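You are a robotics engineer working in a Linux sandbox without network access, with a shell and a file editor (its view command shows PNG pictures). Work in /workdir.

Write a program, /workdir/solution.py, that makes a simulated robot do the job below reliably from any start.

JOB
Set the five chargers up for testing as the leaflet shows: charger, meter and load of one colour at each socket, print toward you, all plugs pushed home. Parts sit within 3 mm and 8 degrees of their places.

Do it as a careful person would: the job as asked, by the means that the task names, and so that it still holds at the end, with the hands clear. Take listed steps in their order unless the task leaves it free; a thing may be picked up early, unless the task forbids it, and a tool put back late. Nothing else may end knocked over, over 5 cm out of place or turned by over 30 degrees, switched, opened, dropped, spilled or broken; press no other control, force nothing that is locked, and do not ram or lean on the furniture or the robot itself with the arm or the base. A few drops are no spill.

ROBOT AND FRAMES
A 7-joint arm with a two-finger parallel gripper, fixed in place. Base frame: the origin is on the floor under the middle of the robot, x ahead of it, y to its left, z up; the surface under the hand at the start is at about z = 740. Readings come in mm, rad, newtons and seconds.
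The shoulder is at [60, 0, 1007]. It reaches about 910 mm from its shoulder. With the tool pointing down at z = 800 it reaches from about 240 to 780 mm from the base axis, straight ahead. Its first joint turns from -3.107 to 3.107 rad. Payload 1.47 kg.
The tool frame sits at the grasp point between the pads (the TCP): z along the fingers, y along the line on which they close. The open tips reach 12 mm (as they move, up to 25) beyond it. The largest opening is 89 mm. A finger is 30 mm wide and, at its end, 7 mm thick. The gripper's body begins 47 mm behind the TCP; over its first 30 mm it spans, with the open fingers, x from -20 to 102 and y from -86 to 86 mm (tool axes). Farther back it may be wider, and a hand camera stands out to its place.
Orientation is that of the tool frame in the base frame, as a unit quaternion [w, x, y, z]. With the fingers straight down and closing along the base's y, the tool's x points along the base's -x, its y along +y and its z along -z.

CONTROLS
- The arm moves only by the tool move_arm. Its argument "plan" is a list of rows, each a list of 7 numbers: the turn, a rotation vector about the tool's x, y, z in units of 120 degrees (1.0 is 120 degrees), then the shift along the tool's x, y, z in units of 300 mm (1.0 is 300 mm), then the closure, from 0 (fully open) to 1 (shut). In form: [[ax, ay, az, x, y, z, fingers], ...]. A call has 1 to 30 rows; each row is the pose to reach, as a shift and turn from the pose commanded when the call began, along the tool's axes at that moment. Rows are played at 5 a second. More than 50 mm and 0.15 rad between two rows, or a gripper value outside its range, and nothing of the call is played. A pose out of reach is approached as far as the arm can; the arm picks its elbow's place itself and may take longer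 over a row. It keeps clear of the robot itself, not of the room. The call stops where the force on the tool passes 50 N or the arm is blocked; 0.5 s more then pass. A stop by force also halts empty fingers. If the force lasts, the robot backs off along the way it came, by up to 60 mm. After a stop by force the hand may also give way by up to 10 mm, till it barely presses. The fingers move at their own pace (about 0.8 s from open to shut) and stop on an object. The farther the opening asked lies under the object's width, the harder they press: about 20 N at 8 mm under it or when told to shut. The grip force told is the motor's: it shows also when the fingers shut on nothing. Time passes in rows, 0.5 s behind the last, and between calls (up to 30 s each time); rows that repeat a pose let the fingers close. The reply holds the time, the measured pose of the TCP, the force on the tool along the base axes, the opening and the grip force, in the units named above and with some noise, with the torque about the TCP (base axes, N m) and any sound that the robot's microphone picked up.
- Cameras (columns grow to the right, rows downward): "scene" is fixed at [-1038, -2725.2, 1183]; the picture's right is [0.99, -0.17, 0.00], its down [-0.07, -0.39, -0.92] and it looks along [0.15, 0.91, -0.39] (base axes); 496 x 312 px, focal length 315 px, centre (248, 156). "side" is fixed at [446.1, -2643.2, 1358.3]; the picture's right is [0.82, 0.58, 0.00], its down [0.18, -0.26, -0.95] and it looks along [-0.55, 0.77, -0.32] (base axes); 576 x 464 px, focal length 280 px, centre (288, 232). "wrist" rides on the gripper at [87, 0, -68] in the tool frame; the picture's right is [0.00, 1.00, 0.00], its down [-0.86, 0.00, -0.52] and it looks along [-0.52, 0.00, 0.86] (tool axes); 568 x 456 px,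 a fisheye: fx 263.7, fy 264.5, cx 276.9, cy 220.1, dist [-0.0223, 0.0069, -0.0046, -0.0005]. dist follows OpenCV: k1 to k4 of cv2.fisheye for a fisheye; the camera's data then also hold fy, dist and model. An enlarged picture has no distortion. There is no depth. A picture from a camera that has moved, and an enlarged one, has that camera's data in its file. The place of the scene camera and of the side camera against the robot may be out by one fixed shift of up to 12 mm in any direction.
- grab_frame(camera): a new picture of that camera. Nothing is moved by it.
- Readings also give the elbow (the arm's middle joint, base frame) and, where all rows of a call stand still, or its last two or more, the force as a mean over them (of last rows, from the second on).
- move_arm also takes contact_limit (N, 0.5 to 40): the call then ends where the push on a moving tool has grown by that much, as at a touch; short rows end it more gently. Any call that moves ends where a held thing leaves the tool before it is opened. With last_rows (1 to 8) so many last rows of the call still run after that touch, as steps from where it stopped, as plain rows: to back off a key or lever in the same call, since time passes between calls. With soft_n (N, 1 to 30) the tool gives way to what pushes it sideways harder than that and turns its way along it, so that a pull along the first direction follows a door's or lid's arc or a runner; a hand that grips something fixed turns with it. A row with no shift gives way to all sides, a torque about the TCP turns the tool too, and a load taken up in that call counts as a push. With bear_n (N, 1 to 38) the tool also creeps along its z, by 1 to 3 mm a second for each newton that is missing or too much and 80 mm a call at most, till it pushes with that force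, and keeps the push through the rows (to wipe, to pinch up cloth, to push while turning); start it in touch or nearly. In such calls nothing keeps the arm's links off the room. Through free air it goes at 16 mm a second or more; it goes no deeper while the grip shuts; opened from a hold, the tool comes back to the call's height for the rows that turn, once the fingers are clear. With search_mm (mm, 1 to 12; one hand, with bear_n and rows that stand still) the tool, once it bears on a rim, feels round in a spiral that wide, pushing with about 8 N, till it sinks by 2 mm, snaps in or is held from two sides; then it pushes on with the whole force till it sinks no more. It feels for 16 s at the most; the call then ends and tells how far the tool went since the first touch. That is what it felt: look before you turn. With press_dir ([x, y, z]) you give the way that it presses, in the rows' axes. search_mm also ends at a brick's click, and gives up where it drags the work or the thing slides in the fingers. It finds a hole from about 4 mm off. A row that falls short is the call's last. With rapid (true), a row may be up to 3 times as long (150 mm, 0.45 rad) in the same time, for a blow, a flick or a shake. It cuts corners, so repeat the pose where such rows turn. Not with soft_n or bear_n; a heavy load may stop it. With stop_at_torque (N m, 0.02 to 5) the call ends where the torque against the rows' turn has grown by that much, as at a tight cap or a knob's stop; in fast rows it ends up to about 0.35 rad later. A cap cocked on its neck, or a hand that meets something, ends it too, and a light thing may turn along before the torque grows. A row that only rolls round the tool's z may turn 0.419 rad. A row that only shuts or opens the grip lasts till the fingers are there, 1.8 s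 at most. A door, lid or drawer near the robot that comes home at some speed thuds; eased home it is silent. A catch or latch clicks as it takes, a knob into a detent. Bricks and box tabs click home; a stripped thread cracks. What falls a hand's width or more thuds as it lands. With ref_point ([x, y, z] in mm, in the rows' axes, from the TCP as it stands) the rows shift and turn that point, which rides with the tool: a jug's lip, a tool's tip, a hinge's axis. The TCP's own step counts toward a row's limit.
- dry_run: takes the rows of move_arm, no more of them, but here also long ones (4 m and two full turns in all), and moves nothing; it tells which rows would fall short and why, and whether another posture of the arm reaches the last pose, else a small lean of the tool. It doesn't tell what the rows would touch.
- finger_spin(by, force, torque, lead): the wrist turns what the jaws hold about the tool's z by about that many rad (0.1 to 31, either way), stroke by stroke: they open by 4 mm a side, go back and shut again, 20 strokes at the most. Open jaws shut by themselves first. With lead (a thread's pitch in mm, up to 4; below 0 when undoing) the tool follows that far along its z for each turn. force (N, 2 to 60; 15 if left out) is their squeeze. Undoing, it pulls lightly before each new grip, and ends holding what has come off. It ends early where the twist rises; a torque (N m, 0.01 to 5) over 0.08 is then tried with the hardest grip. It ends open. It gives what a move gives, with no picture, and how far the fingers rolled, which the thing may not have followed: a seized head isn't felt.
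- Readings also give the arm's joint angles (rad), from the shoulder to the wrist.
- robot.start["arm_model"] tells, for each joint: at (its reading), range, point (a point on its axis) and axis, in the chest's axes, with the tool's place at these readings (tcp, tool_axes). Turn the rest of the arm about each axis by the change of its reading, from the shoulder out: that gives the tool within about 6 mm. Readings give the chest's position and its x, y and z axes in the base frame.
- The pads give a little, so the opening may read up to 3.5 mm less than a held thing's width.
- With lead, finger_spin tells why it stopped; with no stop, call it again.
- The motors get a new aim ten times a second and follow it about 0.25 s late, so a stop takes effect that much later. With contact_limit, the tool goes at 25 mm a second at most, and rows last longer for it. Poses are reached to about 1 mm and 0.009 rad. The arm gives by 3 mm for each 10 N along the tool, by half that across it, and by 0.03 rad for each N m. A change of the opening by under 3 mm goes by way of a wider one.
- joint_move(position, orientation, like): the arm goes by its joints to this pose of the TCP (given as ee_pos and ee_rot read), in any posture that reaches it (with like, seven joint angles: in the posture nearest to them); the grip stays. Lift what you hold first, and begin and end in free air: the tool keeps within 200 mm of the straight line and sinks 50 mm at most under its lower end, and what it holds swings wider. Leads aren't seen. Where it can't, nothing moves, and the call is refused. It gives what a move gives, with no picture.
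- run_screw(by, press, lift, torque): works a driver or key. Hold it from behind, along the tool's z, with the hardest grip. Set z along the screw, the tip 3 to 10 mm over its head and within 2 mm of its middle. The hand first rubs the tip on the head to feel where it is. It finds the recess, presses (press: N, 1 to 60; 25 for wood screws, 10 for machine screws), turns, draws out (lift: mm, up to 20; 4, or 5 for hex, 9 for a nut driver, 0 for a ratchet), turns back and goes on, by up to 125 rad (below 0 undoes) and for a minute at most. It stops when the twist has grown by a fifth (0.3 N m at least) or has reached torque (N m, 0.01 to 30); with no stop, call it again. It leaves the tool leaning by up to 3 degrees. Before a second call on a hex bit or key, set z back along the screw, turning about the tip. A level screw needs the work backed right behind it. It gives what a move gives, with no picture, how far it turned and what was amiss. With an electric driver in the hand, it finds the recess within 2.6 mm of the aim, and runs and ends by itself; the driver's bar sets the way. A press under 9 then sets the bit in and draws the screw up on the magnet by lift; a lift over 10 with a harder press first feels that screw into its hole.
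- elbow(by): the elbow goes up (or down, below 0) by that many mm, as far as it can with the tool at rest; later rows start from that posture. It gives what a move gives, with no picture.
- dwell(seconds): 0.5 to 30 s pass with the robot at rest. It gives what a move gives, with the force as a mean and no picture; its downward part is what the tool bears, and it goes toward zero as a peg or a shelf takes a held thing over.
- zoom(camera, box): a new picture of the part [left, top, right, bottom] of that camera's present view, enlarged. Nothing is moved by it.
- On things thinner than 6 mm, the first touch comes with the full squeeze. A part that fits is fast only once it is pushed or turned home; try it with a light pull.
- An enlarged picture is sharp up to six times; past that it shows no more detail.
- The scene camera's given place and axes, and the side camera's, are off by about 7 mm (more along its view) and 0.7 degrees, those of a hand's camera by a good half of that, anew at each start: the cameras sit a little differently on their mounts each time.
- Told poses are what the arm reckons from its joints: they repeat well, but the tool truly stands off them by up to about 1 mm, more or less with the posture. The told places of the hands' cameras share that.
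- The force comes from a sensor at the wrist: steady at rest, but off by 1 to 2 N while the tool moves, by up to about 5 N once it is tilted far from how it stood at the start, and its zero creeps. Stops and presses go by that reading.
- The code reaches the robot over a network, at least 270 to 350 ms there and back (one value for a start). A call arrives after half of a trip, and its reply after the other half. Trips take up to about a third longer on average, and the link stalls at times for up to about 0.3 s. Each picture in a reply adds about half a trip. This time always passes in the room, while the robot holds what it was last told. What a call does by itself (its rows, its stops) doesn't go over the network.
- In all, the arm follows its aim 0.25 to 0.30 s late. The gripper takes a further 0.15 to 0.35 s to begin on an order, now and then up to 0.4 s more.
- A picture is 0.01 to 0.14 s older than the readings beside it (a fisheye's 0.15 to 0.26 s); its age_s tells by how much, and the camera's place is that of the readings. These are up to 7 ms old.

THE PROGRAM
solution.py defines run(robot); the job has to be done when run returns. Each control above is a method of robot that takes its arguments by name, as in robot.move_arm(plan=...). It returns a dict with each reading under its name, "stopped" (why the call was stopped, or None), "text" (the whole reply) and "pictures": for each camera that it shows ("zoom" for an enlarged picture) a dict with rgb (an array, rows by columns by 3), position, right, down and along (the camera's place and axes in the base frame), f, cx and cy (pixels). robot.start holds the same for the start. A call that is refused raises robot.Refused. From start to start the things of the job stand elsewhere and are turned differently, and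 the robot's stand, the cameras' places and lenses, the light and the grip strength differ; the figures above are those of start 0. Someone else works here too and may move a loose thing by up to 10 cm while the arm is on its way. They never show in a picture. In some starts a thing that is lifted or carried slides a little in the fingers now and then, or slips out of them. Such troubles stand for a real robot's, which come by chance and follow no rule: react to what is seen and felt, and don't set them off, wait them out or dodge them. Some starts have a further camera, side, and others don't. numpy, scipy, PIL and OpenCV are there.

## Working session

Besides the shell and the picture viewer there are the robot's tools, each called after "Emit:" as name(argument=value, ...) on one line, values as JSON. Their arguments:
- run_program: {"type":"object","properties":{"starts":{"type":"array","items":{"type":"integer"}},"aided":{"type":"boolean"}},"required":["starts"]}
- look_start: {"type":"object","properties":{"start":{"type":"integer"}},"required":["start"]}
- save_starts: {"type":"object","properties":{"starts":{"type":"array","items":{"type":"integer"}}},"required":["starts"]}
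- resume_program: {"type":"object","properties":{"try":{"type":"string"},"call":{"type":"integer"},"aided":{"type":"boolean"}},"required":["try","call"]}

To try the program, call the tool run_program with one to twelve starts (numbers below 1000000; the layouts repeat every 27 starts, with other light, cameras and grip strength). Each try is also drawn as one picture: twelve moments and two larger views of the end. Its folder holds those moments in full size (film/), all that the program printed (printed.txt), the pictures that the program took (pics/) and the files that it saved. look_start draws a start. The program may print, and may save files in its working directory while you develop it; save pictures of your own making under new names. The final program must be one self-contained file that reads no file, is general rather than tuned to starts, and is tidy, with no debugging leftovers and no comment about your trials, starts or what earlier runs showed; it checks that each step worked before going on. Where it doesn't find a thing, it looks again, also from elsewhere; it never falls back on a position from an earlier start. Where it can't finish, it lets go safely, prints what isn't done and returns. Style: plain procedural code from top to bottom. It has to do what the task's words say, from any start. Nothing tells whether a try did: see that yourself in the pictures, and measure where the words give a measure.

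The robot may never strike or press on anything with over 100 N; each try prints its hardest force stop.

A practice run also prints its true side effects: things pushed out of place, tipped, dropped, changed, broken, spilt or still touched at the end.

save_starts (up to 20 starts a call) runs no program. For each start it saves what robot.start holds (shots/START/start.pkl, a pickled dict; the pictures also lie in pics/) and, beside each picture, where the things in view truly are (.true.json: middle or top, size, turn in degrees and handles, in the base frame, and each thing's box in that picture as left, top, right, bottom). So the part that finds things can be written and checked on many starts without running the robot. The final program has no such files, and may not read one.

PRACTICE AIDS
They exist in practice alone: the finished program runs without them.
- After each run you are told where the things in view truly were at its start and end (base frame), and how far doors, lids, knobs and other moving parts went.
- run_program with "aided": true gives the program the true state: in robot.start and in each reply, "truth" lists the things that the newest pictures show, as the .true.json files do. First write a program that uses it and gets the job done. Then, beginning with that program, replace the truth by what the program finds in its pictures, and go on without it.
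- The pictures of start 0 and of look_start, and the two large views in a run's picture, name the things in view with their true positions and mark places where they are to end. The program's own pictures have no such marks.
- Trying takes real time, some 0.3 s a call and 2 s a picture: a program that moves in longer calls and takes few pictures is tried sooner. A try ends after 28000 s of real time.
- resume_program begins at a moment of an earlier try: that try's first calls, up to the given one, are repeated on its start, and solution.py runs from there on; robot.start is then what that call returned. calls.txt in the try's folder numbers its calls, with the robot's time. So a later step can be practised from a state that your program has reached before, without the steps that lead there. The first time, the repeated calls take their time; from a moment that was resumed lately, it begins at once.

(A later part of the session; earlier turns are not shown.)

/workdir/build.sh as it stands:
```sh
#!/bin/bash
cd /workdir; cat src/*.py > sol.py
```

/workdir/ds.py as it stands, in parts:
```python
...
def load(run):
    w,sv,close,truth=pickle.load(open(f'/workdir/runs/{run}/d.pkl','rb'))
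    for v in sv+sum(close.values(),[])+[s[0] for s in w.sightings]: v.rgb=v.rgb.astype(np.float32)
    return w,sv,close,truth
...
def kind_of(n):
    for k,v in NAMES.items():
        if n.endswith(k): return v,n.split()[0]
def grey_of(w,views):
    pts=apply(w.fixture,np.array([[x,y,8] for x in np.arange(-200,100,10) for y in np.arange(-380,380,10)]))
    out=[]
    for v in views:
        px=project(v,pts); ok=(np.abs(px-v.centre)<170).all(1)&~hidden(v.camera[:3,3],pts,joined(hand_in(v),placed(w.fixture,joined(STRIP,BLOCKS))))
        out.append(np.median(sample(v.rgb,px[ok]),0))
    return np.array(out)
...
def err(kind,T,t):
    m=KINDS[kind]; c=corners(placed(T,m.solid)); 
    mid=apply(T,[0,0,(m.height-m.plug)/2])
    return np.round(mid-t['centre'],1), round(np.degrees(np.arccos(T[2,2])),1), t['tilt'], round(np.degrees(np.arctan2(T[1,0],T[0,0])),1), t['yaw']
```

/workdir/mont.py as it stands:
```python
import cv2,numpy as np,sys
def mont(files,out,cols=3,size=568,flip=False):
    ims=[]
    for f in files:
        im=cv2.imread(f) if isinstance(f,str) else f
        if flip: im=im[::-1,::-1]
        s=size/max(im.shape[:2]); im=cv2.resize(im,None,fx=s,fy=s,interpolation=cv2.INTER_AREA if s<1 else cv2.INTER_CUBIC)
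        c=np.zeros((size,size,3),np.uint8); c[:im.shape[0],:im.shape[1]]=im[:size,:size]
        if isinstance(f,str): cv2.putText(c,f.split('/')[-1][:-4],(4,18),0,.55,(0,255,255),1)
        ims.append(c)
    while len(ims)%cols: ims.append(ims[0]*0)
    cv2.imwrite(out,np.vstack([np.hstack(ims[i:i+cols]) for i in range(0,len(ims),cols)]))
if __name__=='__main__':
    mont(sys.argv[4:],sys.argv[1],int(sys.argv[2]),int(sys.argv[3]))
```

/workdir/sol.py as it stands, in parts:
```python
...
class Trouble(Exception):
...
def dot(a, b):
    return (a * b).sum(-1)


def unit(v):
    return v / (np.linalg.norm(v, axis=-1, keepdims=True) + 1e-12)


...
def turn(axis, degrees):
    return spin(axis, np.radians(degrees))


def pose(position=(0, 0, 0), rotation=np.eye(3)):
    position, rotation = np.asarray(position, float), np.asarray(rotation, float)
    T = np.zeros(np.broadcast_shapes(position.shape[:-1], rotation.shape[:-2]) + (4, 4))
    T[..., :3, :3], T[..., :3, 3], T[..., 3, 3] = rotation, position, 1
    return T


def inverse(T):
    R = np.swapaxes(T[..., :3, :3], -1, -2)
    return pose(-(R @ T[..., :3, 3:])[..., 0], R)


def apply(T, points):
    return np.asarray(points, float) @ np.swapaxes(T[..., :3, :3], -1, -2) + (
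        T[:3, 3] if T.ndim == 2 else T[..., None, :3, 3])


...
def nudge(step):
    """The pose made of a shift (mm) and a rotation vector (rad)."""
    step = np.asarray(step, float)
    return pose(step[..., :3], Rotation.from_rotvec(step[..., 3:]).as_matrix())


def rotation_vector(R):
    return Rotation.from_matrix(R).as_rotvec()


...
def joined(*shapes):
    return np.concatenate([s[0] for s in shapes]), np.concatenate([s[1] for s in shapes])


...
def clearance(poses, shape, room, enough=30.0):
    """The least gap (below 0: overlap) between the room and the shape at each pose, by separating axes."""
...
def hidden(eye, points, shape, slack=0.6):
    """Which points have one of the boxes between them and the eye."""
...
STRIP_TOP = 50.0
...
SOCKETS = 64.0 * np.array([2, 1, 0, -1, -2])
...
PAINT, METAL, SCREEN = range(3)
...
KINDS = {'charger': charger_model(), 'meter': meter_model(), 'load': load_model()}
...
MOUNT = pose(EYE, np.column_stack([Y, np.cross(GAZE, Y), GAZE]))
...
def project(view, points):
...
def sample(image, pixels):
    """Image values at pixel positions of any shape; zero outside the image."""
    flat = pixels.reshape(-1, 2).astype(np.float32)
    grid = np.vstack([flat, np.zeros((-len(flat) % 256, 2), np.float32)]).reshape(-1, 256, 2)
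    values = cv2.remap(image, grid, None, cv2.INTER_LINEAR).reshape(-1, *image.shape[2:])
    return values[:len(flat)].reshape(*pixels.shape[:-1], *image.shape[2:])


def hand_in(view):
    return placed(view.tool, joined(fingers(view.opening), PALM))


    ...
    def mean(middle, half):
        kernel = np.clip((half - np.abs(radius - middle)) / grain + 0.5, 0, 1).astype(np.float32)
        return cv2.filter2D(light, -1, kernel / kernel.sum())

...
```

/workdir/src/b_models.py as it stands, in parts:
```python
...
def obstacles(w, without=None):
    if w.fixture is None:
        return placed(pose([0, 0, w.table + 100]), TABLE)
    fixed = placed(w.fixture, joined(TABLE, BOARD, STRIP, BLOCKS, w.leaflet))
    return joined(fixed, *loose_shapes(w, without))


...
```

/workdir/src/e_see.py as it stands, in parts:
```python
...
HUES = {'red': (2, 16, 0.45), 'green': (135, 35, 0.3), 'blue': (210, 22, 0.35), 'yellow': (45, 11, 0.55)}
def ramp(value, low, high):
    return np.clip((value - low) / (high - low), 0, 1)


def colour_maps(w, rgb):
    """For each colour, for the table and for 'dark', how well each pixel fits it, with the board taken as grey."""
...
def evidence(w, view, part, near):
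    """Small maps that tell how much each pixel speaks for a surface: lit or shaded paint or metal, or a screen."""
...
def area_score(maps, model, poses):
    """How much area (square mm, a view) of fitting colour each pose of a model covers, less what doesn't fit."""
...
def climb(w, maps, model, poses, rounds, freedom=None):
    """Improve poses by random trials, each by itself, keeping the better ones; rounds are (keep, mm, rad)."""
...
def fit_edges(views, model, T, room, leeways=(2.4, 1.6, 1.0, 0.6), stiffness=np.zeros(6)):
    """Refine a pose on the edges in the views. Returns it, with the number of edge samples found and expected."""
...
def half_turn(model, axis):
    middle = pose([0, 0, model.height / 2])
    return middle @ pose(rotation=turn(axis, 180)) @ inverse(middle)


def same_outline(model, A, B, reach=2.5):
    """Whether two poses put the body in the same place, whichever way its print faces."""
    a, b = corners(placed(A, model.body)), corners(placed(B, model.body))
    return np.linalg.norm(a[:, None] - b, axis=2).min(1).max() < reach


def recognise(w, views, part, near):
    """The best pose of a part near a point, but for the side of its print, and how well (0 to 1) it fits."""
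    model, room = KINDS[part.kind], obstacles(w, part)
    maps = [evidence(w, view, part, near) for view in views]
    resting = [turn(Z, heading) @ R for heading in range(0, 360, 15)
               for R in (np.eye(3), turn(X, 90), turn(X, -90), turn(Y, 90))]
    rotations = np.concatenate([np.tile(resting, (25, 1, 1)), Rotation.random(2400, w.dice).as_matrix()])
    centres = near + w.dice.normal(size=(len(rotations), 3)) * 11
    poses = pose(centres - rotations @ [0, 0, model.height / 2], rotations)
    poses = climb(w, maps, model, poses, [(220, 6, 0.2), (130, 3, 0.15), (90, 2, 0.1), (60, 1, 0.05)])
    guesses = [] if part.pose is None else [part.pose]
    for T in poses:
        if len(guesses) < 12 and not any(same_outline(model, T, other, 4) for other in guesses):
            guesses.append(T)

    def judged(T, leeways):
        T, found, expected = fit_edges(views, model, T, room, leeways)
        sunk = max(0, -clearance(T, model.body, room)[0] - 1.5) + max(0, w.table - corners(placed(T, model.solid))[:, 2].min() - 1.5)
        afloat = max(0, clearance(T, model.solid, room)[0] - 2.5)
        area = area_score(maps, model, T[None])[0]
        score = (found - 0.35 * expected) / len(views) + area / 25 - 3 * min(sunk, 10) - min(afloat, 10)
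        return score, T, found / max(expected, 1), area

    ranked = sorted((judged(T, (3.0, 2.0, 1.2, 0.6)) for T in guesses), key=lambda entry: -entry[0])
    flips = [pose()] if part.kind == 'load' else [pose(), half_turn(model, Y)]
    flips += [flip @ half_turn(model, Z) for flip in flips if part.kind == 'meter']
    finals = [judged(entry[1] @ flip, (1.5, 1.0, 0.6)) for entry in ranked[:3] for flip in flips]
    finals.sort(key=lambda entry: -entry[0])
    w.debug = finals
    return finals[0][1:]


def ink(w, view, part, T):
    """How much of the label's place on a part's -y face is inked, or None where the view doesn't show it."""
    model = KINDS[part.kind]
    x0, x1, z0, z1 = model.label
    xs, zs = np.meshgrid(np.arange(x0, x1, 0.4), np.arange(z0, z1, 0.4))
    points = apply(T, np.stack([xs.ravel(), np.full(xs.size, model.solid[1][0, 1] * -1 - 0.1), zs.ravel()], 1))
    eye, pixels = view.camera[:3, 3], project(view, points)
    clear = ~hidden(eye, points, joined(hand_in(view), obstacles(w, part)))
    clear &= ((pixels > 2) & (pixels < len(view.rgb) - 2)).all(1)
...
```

```bash
cd /workdir && python - <<'E'
p='src/e_see.py'; s=open(p).read()
a=s.index("def recognise")
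s=s[:a]+'''def recognise(w, views, part, near):
    """The best pose of a part near a point, but for the side of its print, and how well (0 to 1) its edges fit."""
    model, room = KINDS[part.kind], obstacles(w, part)
    maps = [evidence(w, view, part, near) for view in views]
    resting = [turn(Z, heading) @ R for heading in range(0, 360, 15)
               for R in (np.eye(3), turn(X, 90), turn(X, -90), turn(Y, 90))]
    rotations = np.concatenate([np.tile(resting, (25, 1, 1)), Rotation.random(2400, w.dice).as_matrix()])
    centres = near + w.dice.normal(size=(len(rotations), 3)) * 11
    poses = pose(centres - rotations @ [0, 0, model.height / 2], rotations)
    guesses = []
    for T in climb(w, maps, model, poses, [(300, 6, 0.2), (200, 3, 0.15), (150, 2, 0.1), (120, 1, 0.05)]):
        if len(guesses) < 12 and not any(same_outline(model, T, other, 4) for other in guesses):
            guesses.append(T)

    def judged(T):
        T, found, expected = fit_edges(views, model, T, room, (3.0, 2.0, 1.2, 0.6))
        sunk = max(0, -clearance(T, model.body, room)[0] - 1.5)
        afloat = max(0, clearance(T, model.solid, room)[0] - 2.5)
        area = area_score(maps, model, T[None])[0]
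        score = (found - 0.35 * expected) / len(views) + area / 25 - 3 * min(sunk, 10) - min(afloat, 10)
        return score, T, found / max(expected, 60)

    flips = [half_turn(model, Y)] + [half_turn(model, axis) for axis in (X, Z) if part.kind == 'meter']
    ranked = sorted(map(judged, guesses), key=lambda entry: -entry[0])
    ranked += [judged(T @ flip) for _, T, _ in ranked[:3] for flip in flips]
    for _ in range(12):
        best = max(ranked, key=lambda entry: entry[0])
        if best[2] < 0.75:
            start = best[1] @ flips[0] if w.dice.random() < 0.3 else best[1]
            ranked.append(judged(start @ nudge(w.dice.normal(size=6) * np.repeat([2.5, 0.07], 3))))
    return max(ranked, key=lambda entry: entry[0])[1:]


def showing(view, points, normals, blockers):
    """Which points of a surface a view shows."""
    eye, pixels = view.camera[:3, 3], project(view, points)
    inside = ((pixels > 3) & (pixels < np.array(view.rgb.shape[1::-1]) - 3)).all(1)
    return (inside & (dot(unit(eye - points), normals) > 0.2)
            & ~hidden(eye, points + 0.5 * normals, joined(hand_in(view), blockers)))


def paint_colour(w, views, part, T):
    """The colour that shows on a part's painted faces."""
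    model, tones = KINDS[part.kind], []
    patches = model.patches[model.patches[:, 6] == PAINT]
    points, normals = apply(T, patches[:, :3]), unit(patches[:, 3:6]) @ T[:3, :3].T
    for view in views:
        tones.append(sample(view.rgb, project(view, points))[showing(view, points, normals, obstacles(w, part))])
    maps = colour_maps(w, np.concatenate(tones + [np.zeros((1, 3))])[None])
    best = max(HUES, key=lambda name: maps[name].mean())
    return best if maps[best].mean() > 0.4 else 'white' if maps['white'].mean() > 0.15 else None


def ink(w, view, part, T):
    """What a view says of a part's -y face: above 0 where it shows the print, below 0 where it shows none."""
    model = KINDS[part.kind]
    x0, x1, z0, z1 = model.label
    xs, zs = np.meshgrid(np.arange(x0, x1, 0.4), np.arange(z0, z1, 0.4))
    points = apply(T, np.stack([xs.ravel(), np.full(xs.size, -model.body[1][0, 1]), zs.ravel()], 1))
    clear = showing(view, points, -T[:3, 1], obstacles(w, part))
    if clear.mean() < 0.7:
        return 0.0
    tones = np.log(sample(cv2.GaussianBlur(view.rgb, (0, 0), 0.7), project(view, points)) + 20)
    ground = ndimage.median_filter(tones.reshape(*xs.shape, 3), (1, 25, 1)).reshape(-1, 3)
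    contrast = np.percentile(np.abs(tones - ground).max(1)[clear], 88)
    squareness = unit(points.mean(0) - view.camera[:3, 3]) @ T[:3, 1]
    w.debug = (round(float(contrast), 3), round(float(squareness), 2))
    return float(np.clip(np.log(contrast / 0.07 + 1e-3), -1, 1) * ramp(squareness, 0.2, 0.55))


def print_side(w, views, part, T):
    """How sure the views make it (1 is sure) that the print is on the -y face, or, below 0, on the other."""
    behind = T @ half_turn(KINDS[part.kind], Z)
    return sum(ink(w, view, part, T) - ink(w, view, part, behind) for view in views)
'''
open(p,'w').write(s)
E
./build.sh
cat > t8.py <<'E'
from ds import *
import time
for r in (6,0,8,22):
  w,sv,close,truth=load(f'012_start{r}')
  w.grey=np.median(grey_of(w,sv),0)
  for n,views in close.items():
    kind,col=kind_of(n); part=SimpleNamespace(kind=kind,colour=col,pose=None)
    t0=time.time()
    near=np.array(truth[n]['centre'])+w.dice.normal(size=3)*6
    T,q=recognise(w,views,part,near); dt=time.time()-t0
    e=err(kind,T,truth[n])
    if abs((e[3]-e[4]+180)%360-180)>90: T=T@half_turn(KINDS[kind],Z)
    ii=[]
    for U in (T,T@half_turn(KINDS[kind],Z)):
        o=[]
        for v in views:
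            w.debug=None; ink(w,v,part,U)
            if w.debug: o.append(w.debug)
        ii.append(o)
    oq=[round(recognise(w,views,SimpleNamespace(kind=k,colour=col,pose=None),near)[1],2) for k in KINDS if k!=kind]
    print(r,col,kind,'%.1f'%np.linalg.norm(e[0]),'q %.2f'%q,*oq,paint_colour(w,views,part,T)==col,'%.1f'%print_side(w,views,part,T),ii,'%.1fs'%dt)
E
python t8.py | sed 's/np.float64//g'
```

```text
6 blue load 0.9 q 0.87 0.29 0.32 True 1.8 [[(0.39, 0.4), (0.385, 0.43)], [(0.02, 0.42)]] 0.5s
6 green load 0.9 q 0.87 0.29 0.18 True 1.0 [[(0.414, 0.56), (0.237, 0.21)], []] 0.9s
6 red load 0.6 q 0.90 0.25 0.33 True 2.2 [[(0.462, 0.47)], [(0.023, 0.37), (0.028, 0.58)]] 1.0s
6 yellow load 0.9 q 0.79 0.18 0.1 True 2.0 [[(0.129, 0.29), (0.206, 0.54)], [(0.022, 0.51)]] 1.0s
6 white load 0.4 q 0.69 0.23 0.21 True 3.0 [[], [(0.004, 0.95), (0.004, 0.56), (0.008, 0.78)]] 1.5s
6 white meter 0.4 q 0.83 0.2 0.32 True 1.0 [[(0.221, 0.6)], []] 1.0s
6 green charger 0.4 q 0.88 0.22 0.36 True 3.0 [[(0.504, 0.75), (0.456, 0.74), (0.324, 0.75)], []] 1.0s
6 red charger 0.5 q 0.87 0.41 0.3 True 3.0 [[(0.644, 0.75), (0.491, 0.76), (0.49, 0.72)], []] 1.0s
6 white charger 0.9 q 0.92 0.24 0.12 True 1.0 [[], [(0.008, 0.7)]] 0.8s
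6 yellow charger 0.6 q 0.83 0.28 0.27 True 3.0 [[(0.611, 0.75), (0.493, 0.75), (0.559, 0.74)], []] 0.8s
6 blue charger 1.0 q 0.81 0.24 0.23 True 3.0 [[], [(0.011, 0.72), (0.01, 0.73), (0.012, 0.75)]] 0.8s
0 green load 0.5 q 0.89 0.0 0.22 True 1.5 [[(0.347, 0.46)], [(0.029, 0.32), (0.04, 0.47)]] 0.5s
0 blue load 0.5 q 0.85 0.0 0.35 True 1.0 [[(0.352, 0.56)], []] 0.6s
0 red load 0.3 q 0.89 0.04 0.18 True 1.1 [[(0.471, 0.41)], [(0.049, 0.4), (0.044, 0.44)]] 0.9s
0 white load 0.4 q 0.66 0.19 0.42 True 1.4 [[(0.21, 0.33)], [(0.022, 0.45), (0.025, 0.32)]] 1.4s
0 yellow load 0.2 q 0.84 0.0 0.35 True 1.4 [[(0.238, 0.58)], [(0.045, 0.59)]] 0.7s
0 green charger 0.5 q 0.81 0.31 0.27 True 3.0 [[(0.543, 0.76), (0.383, 0.75), (0.535, 0.77)], []] 0.8s
0 red charger 0.4 q 0.89 0.33 0.24 True 3.0 [[(0.662, 0.78), (0.52, 0.76), (0.603, 0.76)], []] 0.8s
0 white charger 0.4 q 0.81 0.33 0.22 True 3.0 [[(0.679, 0.77), (0.536, 0.75), (0.617, 0.74)], []] 0.9s
0 yellow charger 0.6 q 0.83 0.37 0.31 True 3.0 [[(0.642, 0.86), (0.544, 0.57), (0.498, 0.88)], []] 0.8s
0 blue charger 0.6 q 0.82 0.3 0.23 True 3.0 [[(0.499, 0.74), (0.484, 0.76), (0.518, 0.75)], []] 0.8s
8 green load 0.6 q 0.82 0.21 0.27 True 2.0 [[(0.432, 0.6)], [(0.014, 0.59)]] 0.6s
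8 blue load 0.8 q 0.82 0.27 0.36 True 1.5 [[(0.366, 0.49), (0.279, 0.33)], [(0.015, 0.33)]] 0.8s
8 red load 0.5 q 0.86 0.28 0.18 True 2.0 [[(0.458, 0.54)], [(0.016, 0.27), (0.015, 0.49)]] 0.7s
8 yellow load 0.5 q 0.85 0.19 0.39 True 1.0 [[(0.283, 0.61)], []] 0.9s
8 white load 0.6 q 0.84 0.2 0.41 True 1.0 [[], [(0.01, 0.64)]] 0.8s
8 white meter 0.6 q 0.93 0.34 0.47 True 1.0 [[(0.264, 0.63)], []] 0.7s
8 green charger 0.4 q 0.89 0.33 0.26 True 3.0 [[(0.524, 0.75), (0.354, 0.74), (0.491, 0.75)], []] 0.8s
8 red charger 0.7 q 0.81 0.31 0.26 True 3.0 [[(0.642, 0.75), (0.488, 0.75), (0.589, 0.75)], []] 0.8s
8 blue charger 0.5 q 0.93 0.29 0.29 True 2.0 [[(0.547, 0.83), (0.49, 0.89)], []] 0.8s
8 white charger 0.5 q 0.88 0.22 0.2 True 3.0 [[], [(0.005, 0.74), (0.004, 0.73), (0.006, 0.76)]] 0.8s
22 green load 2.3 q 0.70 0.18 0.45 True 2.0 [[(0.373, 0.6)], [(0.017, 0.62)]] 1.3s
22 blue load 1.6 q 0.71 0.34 0.34 True 2.0 [[(0.309, 0.24), (0.44, 0.53)], [(0.018, 0.54)]] 1.4s
22 red load 2.3 q 0.72 0.0 0.29 True 1.2 [[(0.298, 0.28)], [(0.019, 0.51), (0.015, 0.22)]] 1.3s
22 white load 1.3 q 0.75 0.33 0.25 True 2.0 [[(0.294, 0.59)], [(0.006, 0.57)]] 0.8s
22 yellow load 1.7 q 0.72 0.2 0.24 True 2.0 [[(0.377, 0.58)], [(0.017, 0.6)]] 1.4s
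22 white meter 1.2 q 0.75 0.28 0.43 True 1.0 [[(0.245, 0.63)], []] 1.1s
22 green meter 1.2 q 0.76 0.2 0.25 True 1.0 [[(0.192, 0.6)], []] 0.7s
22 green charger 1.5 q 0.75 0.47 0.18 True 1.0 [[(0.473, 0.58)], []] 1.0s
22 red charger 1.2 q 0.78 0.32 0.28 True 3.0 [[(0.63, 0.75), (0.515, 0.73), (0.584, 0.75)], []] 0.7s
22 white charger 1.3 q 0.83 0.29 0.3 True 3.0 [[(0.692, 0.74), (0.588, 0.73), (0.67, 0.77)], []] 0.8s
22 blue charger 1.9 q 0.69 0.22 0.17 True 3.0 [[], [(0.012, 0.75), (0.009, 0.75), (0.012, 0.74)]] 1.1s
```

```bash
cd /workdir && cat > t9.py <<'E'
from ds import *
for r in (6,0,8,22):
  w,sv,close,truth=load(f'012_start{r}')
  d=inverse(MOUNT)@w.mount
  print(r,d[:3,3].round(2),np.degrees(rotation_vector(d[:3,:3])).round(2),w.fixture[:3,3].round(2),np.degrees(np.arctan2(w.fixture[1,0],w.fixture[0,0])).round(2),truth['black test strip']['centre'],truth['black test strip']['yaw'])
  for view,rings in w.sightings:
    o=[]
    for i,px in rings:
        m=apply(w.fixture,[0,SOCKETS[i],STRIP_TOP]); o.append(((project(view,m)-px)/view.f*np.linalg.norm(m-view.camera[:3,3])).round(2).tolist())
    print('   ',view.joints.round(1),o)
E
python t9.py; grep -h calib runs/012*/printed.txt
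```

```text
6 [ 1.93  0.45 -0.71] [ 0.07  0.11 -0.01] [401.67 451.36 740.71] 44.99 [402.0, 451.0, 769.0] -45.0
    [ 0.3  0.6  0.8  1.5 -0.4  1.4 -2.7] [[-0.04, 0.03], [0.01, 0.04], [0.08, 0.06]]
    [ 0.5  0.3  0.7  1.9 -0.3  1.  -2.6] [[-0.17, 0.03], [-0.12, 0.04], [-0.1, 0.04]]
    [-0.4  0.5  1.3  2.  -0.6  1.  -2.7] [[0.11, 0.06], [0.15, 0.03], [0.19, 0.01]]
    [ 0.9  0.4  0.1  1.7 -0.1  1.1  2. ] [[-0.0, 0.07], [0.03, -0.05], [0.08, -0.11]]
    [ 0.8  0.3  0.1  1.8 -0.   1.1 -1.6] [[-0.03, 0.03], [-0.02, -0.04], [-0.04, -0.08]]
    [ 1.   0.3 -0.1  1.8 -0.1  1.   0.7] [[0.05, -0.06], [0.06, -0.1], [-0.02, -0.11]]
    [ 0.9  0.3  0.   1.8  0.   0.9 -0.4] [[-0.04, 0.08], [-0.05, 0.04], [-0.11, -0.01]]
0 [-0.49  4.98  3.94] [-0.02  0.07  0.09] [502.89 -64.99 740.23] 0.05 [503.0, -65.0, 769.0] -90.0
    [ 1.1  0.4 -1.4  2.   0.3  1.3  2.7] [[-0.04, 0.05], [-0.01, 0.02], [0.07, -0.0]]
    [ 1.1 -0.4 -1.   2.4 -0.5  0.9 -2.7] [[-0.14, -0.06], [-0.12, -0.07], [-0.12, -0.11]]
    [-0.7 -0.1  0.3  2.3  0.1  0.9  2.7] [[0.14, -0.02], [0.14, -0.03], [0.13, -0.04]]
    [-0.5 -0.1  0.4  2.3  0.   1.   1.6] [[-0.05, 0.01], [-0.05, 0.03], [-0.04, 0.03]]
    [-0.4 -0.   0.2  2.2  0.   1.  -2. ] [[-0.01, 0.23], [-0.03, 0.13], [-0.03, 0.05]]
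    [ 0.6  0.6 -0.9  1.6  0.3  1.6  2.8] [[0.09, -0.05], [0.04, -0.03], [0.05, 0.03]]
    [ 0.1 -0.1 -0.2  2.3 -0.1  0.8  0.4] [[-0.02, 0.03], [-0.0, -0.01], [-0.05, -0.02]]
    [-0.2 -0.1  0.   2.3  0.1  0.9 -0.7] [[0.02, 0.01], [0.04, -0.04], [-0.02, -0.12]]
8 [-1.19  0.62  1.44] [ 0.01 -0.18  0.15] [472.21 309.56 740.13] 44.92 [472.0, 310.0, 769.0] -45.0
    [ 1.5  0.5 -1.1  1.7  0.4  1.4  2.7] [[-0.21, -0.11], [-0.12, -0.11], [-0.08, -0.12]]
    [ 2.3  0.5 -1.6  2.2  0.6  1.   2.7] [[0.15, -0.01], [0.15, 0.04], [0.11, 0.09]]
    [ 1.5  0.2 -1.1  2.1  0.2  0.9  2.6] [[0.09, 0.01], [0.12, 0.06], [0.12, 0.13]]
    [ 0.8  0.2 -0.1  2.   0.   1.   1.7] [[-0.05, -0.05], [-0.04, -0.01], [-0.03, -0.02]]
    [ 0.7  0.2 -0.1  1.9  0.   1.  -1.9] [[0.05, -0.17], [0.04, -0.15], [0.03, -0.06]]
    [ 1.1  0.8 -0.7  1.1  0.4  1.8  2.8] [[-0.23, 0.05], [-0.17, 0.02], [-0.1, 0.02]]
    [ 0.9  0.2 -0.2  2.   0.   0.9  0.4] [[-0.05, 0.07], [0.0, 0.08], [0.08, 0.07]]
    [ 0.8  0.2 -0.1  2.   0.1  0.9 -0.7] [[0.03, -0.01], [0.03, 0.05], [0.06, 0.11]]
22 [-0.61  1.91  9.07] [-0.59 -0.06 -0.38] [507.07 343.94 741.45] 44.86 [508.0, 345.0, 769.0] -45.0
    [ 1.3  0.6 -0.8  1.5  0.4  1.4  2.8] [[-0.25, -0.0], [-0.27, -0.06], [-0.13, -0.17]]
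    [ 2.   0.5 -1.3  2.   0.6  1.   2.8] [[-0.33, 0.16], [-0.18, 0.1], [-0.08, -0.01]]
    [ 1.1  0.3 -0.7  1.9  0.3  1.   2.6] [[0.16, -0.07], [0.04, -0.09], [0.01, -0.1]]
    [ 0.7  0.3 -0.   1.8 -0.   1.   1.7] [[0.11, 0.06], [0.05, 0.22], [0.03, 0.32]]
    [ 0.6  0.3  0.   1.7  0.   1.1 -1.9] [[0.31, -0.68], [0.16, -0.04], [0.29, -0.02]]
    [ 0.6  0.3  0.1  1.8 -0.1  0.9  0.4] [[0.09, -0.04], [-0.0, 0.01], [-0.03, -0.01]]
    [ 0.5  0.3  0.1  1.8  0.   1.  -0.7] [[0.11, 0.1], [0.03, 0.1], [-0.16, 0.05]]
calib 0.07335950764095299 [3, 3, 3, 3, 3, 3, 3, 3]
calib 0.17780613279201749 [3, 3, 3, 3, 3, 3, 3]
calib 0.07588108296951127 [3, 3, 3, 3, 3, 3, 3]
calib 0.09490449584989812 [3, 3, 3, 3, 3, 3, 3, 3]
```

```bash
cd /workdir && cat > t10.py <<'E'
from ds import *
from mont import mont
for r in (6,0,8,22):
  w,sv,close,truth=load(f'012_start{r}')
  first=w.fixture; S=w.sightings
  for usef in (0,1):
    def misfit(p):
        mount, fixture = MOUNT @ nudge([*p[:3], *p[3:6] / 200]), first @ nudge([*p[6:9], 0, 0, p[9] / 200])
        errors=[p[:3]/25,p[3:6]/10,[p[10]/100]]
        for view,rings in S:
            view.camera=view.tool@mount
            for i,px in rings:
                m=apply(fixture,[0,SOCKETS[i],STRIP_TOP]); pr=view.centre+(project(view,m)-view.centre)*(1+usef*p[10]/200)
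                errors.append((pr-px)/view.f*np.linalg.norm(m-view.camera[:3,3]))
        return np.concatenate(errors)
    fit=least_squares(misfit,np.zeros(11),loss='soft_l1',f_scale=0.5)
    C=np.linalg.inv(fit.jac.T@fit.jac)*np.mean(misfit(fit.x)[7:]**2)
    print(r,usef,fit.x.round(2),np.sqrt(np.mean(misfit(fit.x)[7:]**2)).round(3),np.sqrt(np.diag(C)).round(2))
w,sv,close,truth=load('012_start22')
mont([v.rgb.astype(np.uint8)[...,::-1].copy() for v,_ in w.sightings[:6]],'v/a.png',3,400)
E
python t10.py
```

```text
6 0 [ 1.93  0.45 -0.71  0.26  0.38 -0.05  0.   -0.   -0.    0.   -0.  ] 0.076 [0.22 0.26 0.19 0.21 0.18 0.08 0.02 0.02 0.21 0.07 7.59]
6 1 [ 1.93  0.41 -1.05  0.23  0.38 -0.05  0.    0.   -0.01  0.    0.31] 0.076 [0.22 0.28 1.03 0.23 0.18 0.08 0.02 0.02 0.21 0.07 0.92]
0 0 [-0.49  4.98  3.94 -0.08  0.24  0.32  0.   -0.    0.   -0.    0.  ] 0.073 [0.2  0.24 0.11 0.21 0.17 0.08 0.02 0.02 0.1  0.06 7.34]
0 1 [-0.48  5.1   5.43  0.03  0.23  0.32 -0.   -0.    0.02 -0.   -1.35] 0.068 [0.19 0.23 0.86 0.2  0.16 0.07 0.02 0.02 0.09 0.06 0.78]
8 0 [-1.19  0.62  1.44  0.04 -0.64  0.52 -0.   -0.   -0.   -0.   -0.  ] 0.095 [0.27 0.3  0.14 0.26 0.22 0.1  0.02 0.02 0.13 0.08 9.49]
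8 1 [-1.18  0.47 -0.21 -0.09 -0.64  0.52  0.   -0.   -0.03 -0.    1.49] 0.094 [0.26 0.32 1.25 0.27 0.22 0.1  0.02 0.02 0.13 0.08 1.13]
22 0 [-0.61  1.91  9.07 -2.07 -0.2  -1.33 -0.   -0.    0.   -0.    0.  ] 0.178 [ 0.5   0.6   0.47  0.52  0.43  0.19  0.05  0.05  0.5   0.17 17.78]
22 1 [-0.64  1.33  4.7  -2.54 -0.17 -1.33  0.01 -0.   -0.05 -0.    4.06] 0.172 [0.49 0.67 2.46 0.56 0.42 0.18 0.04 0.04 0.48 0.16 2.26]
```

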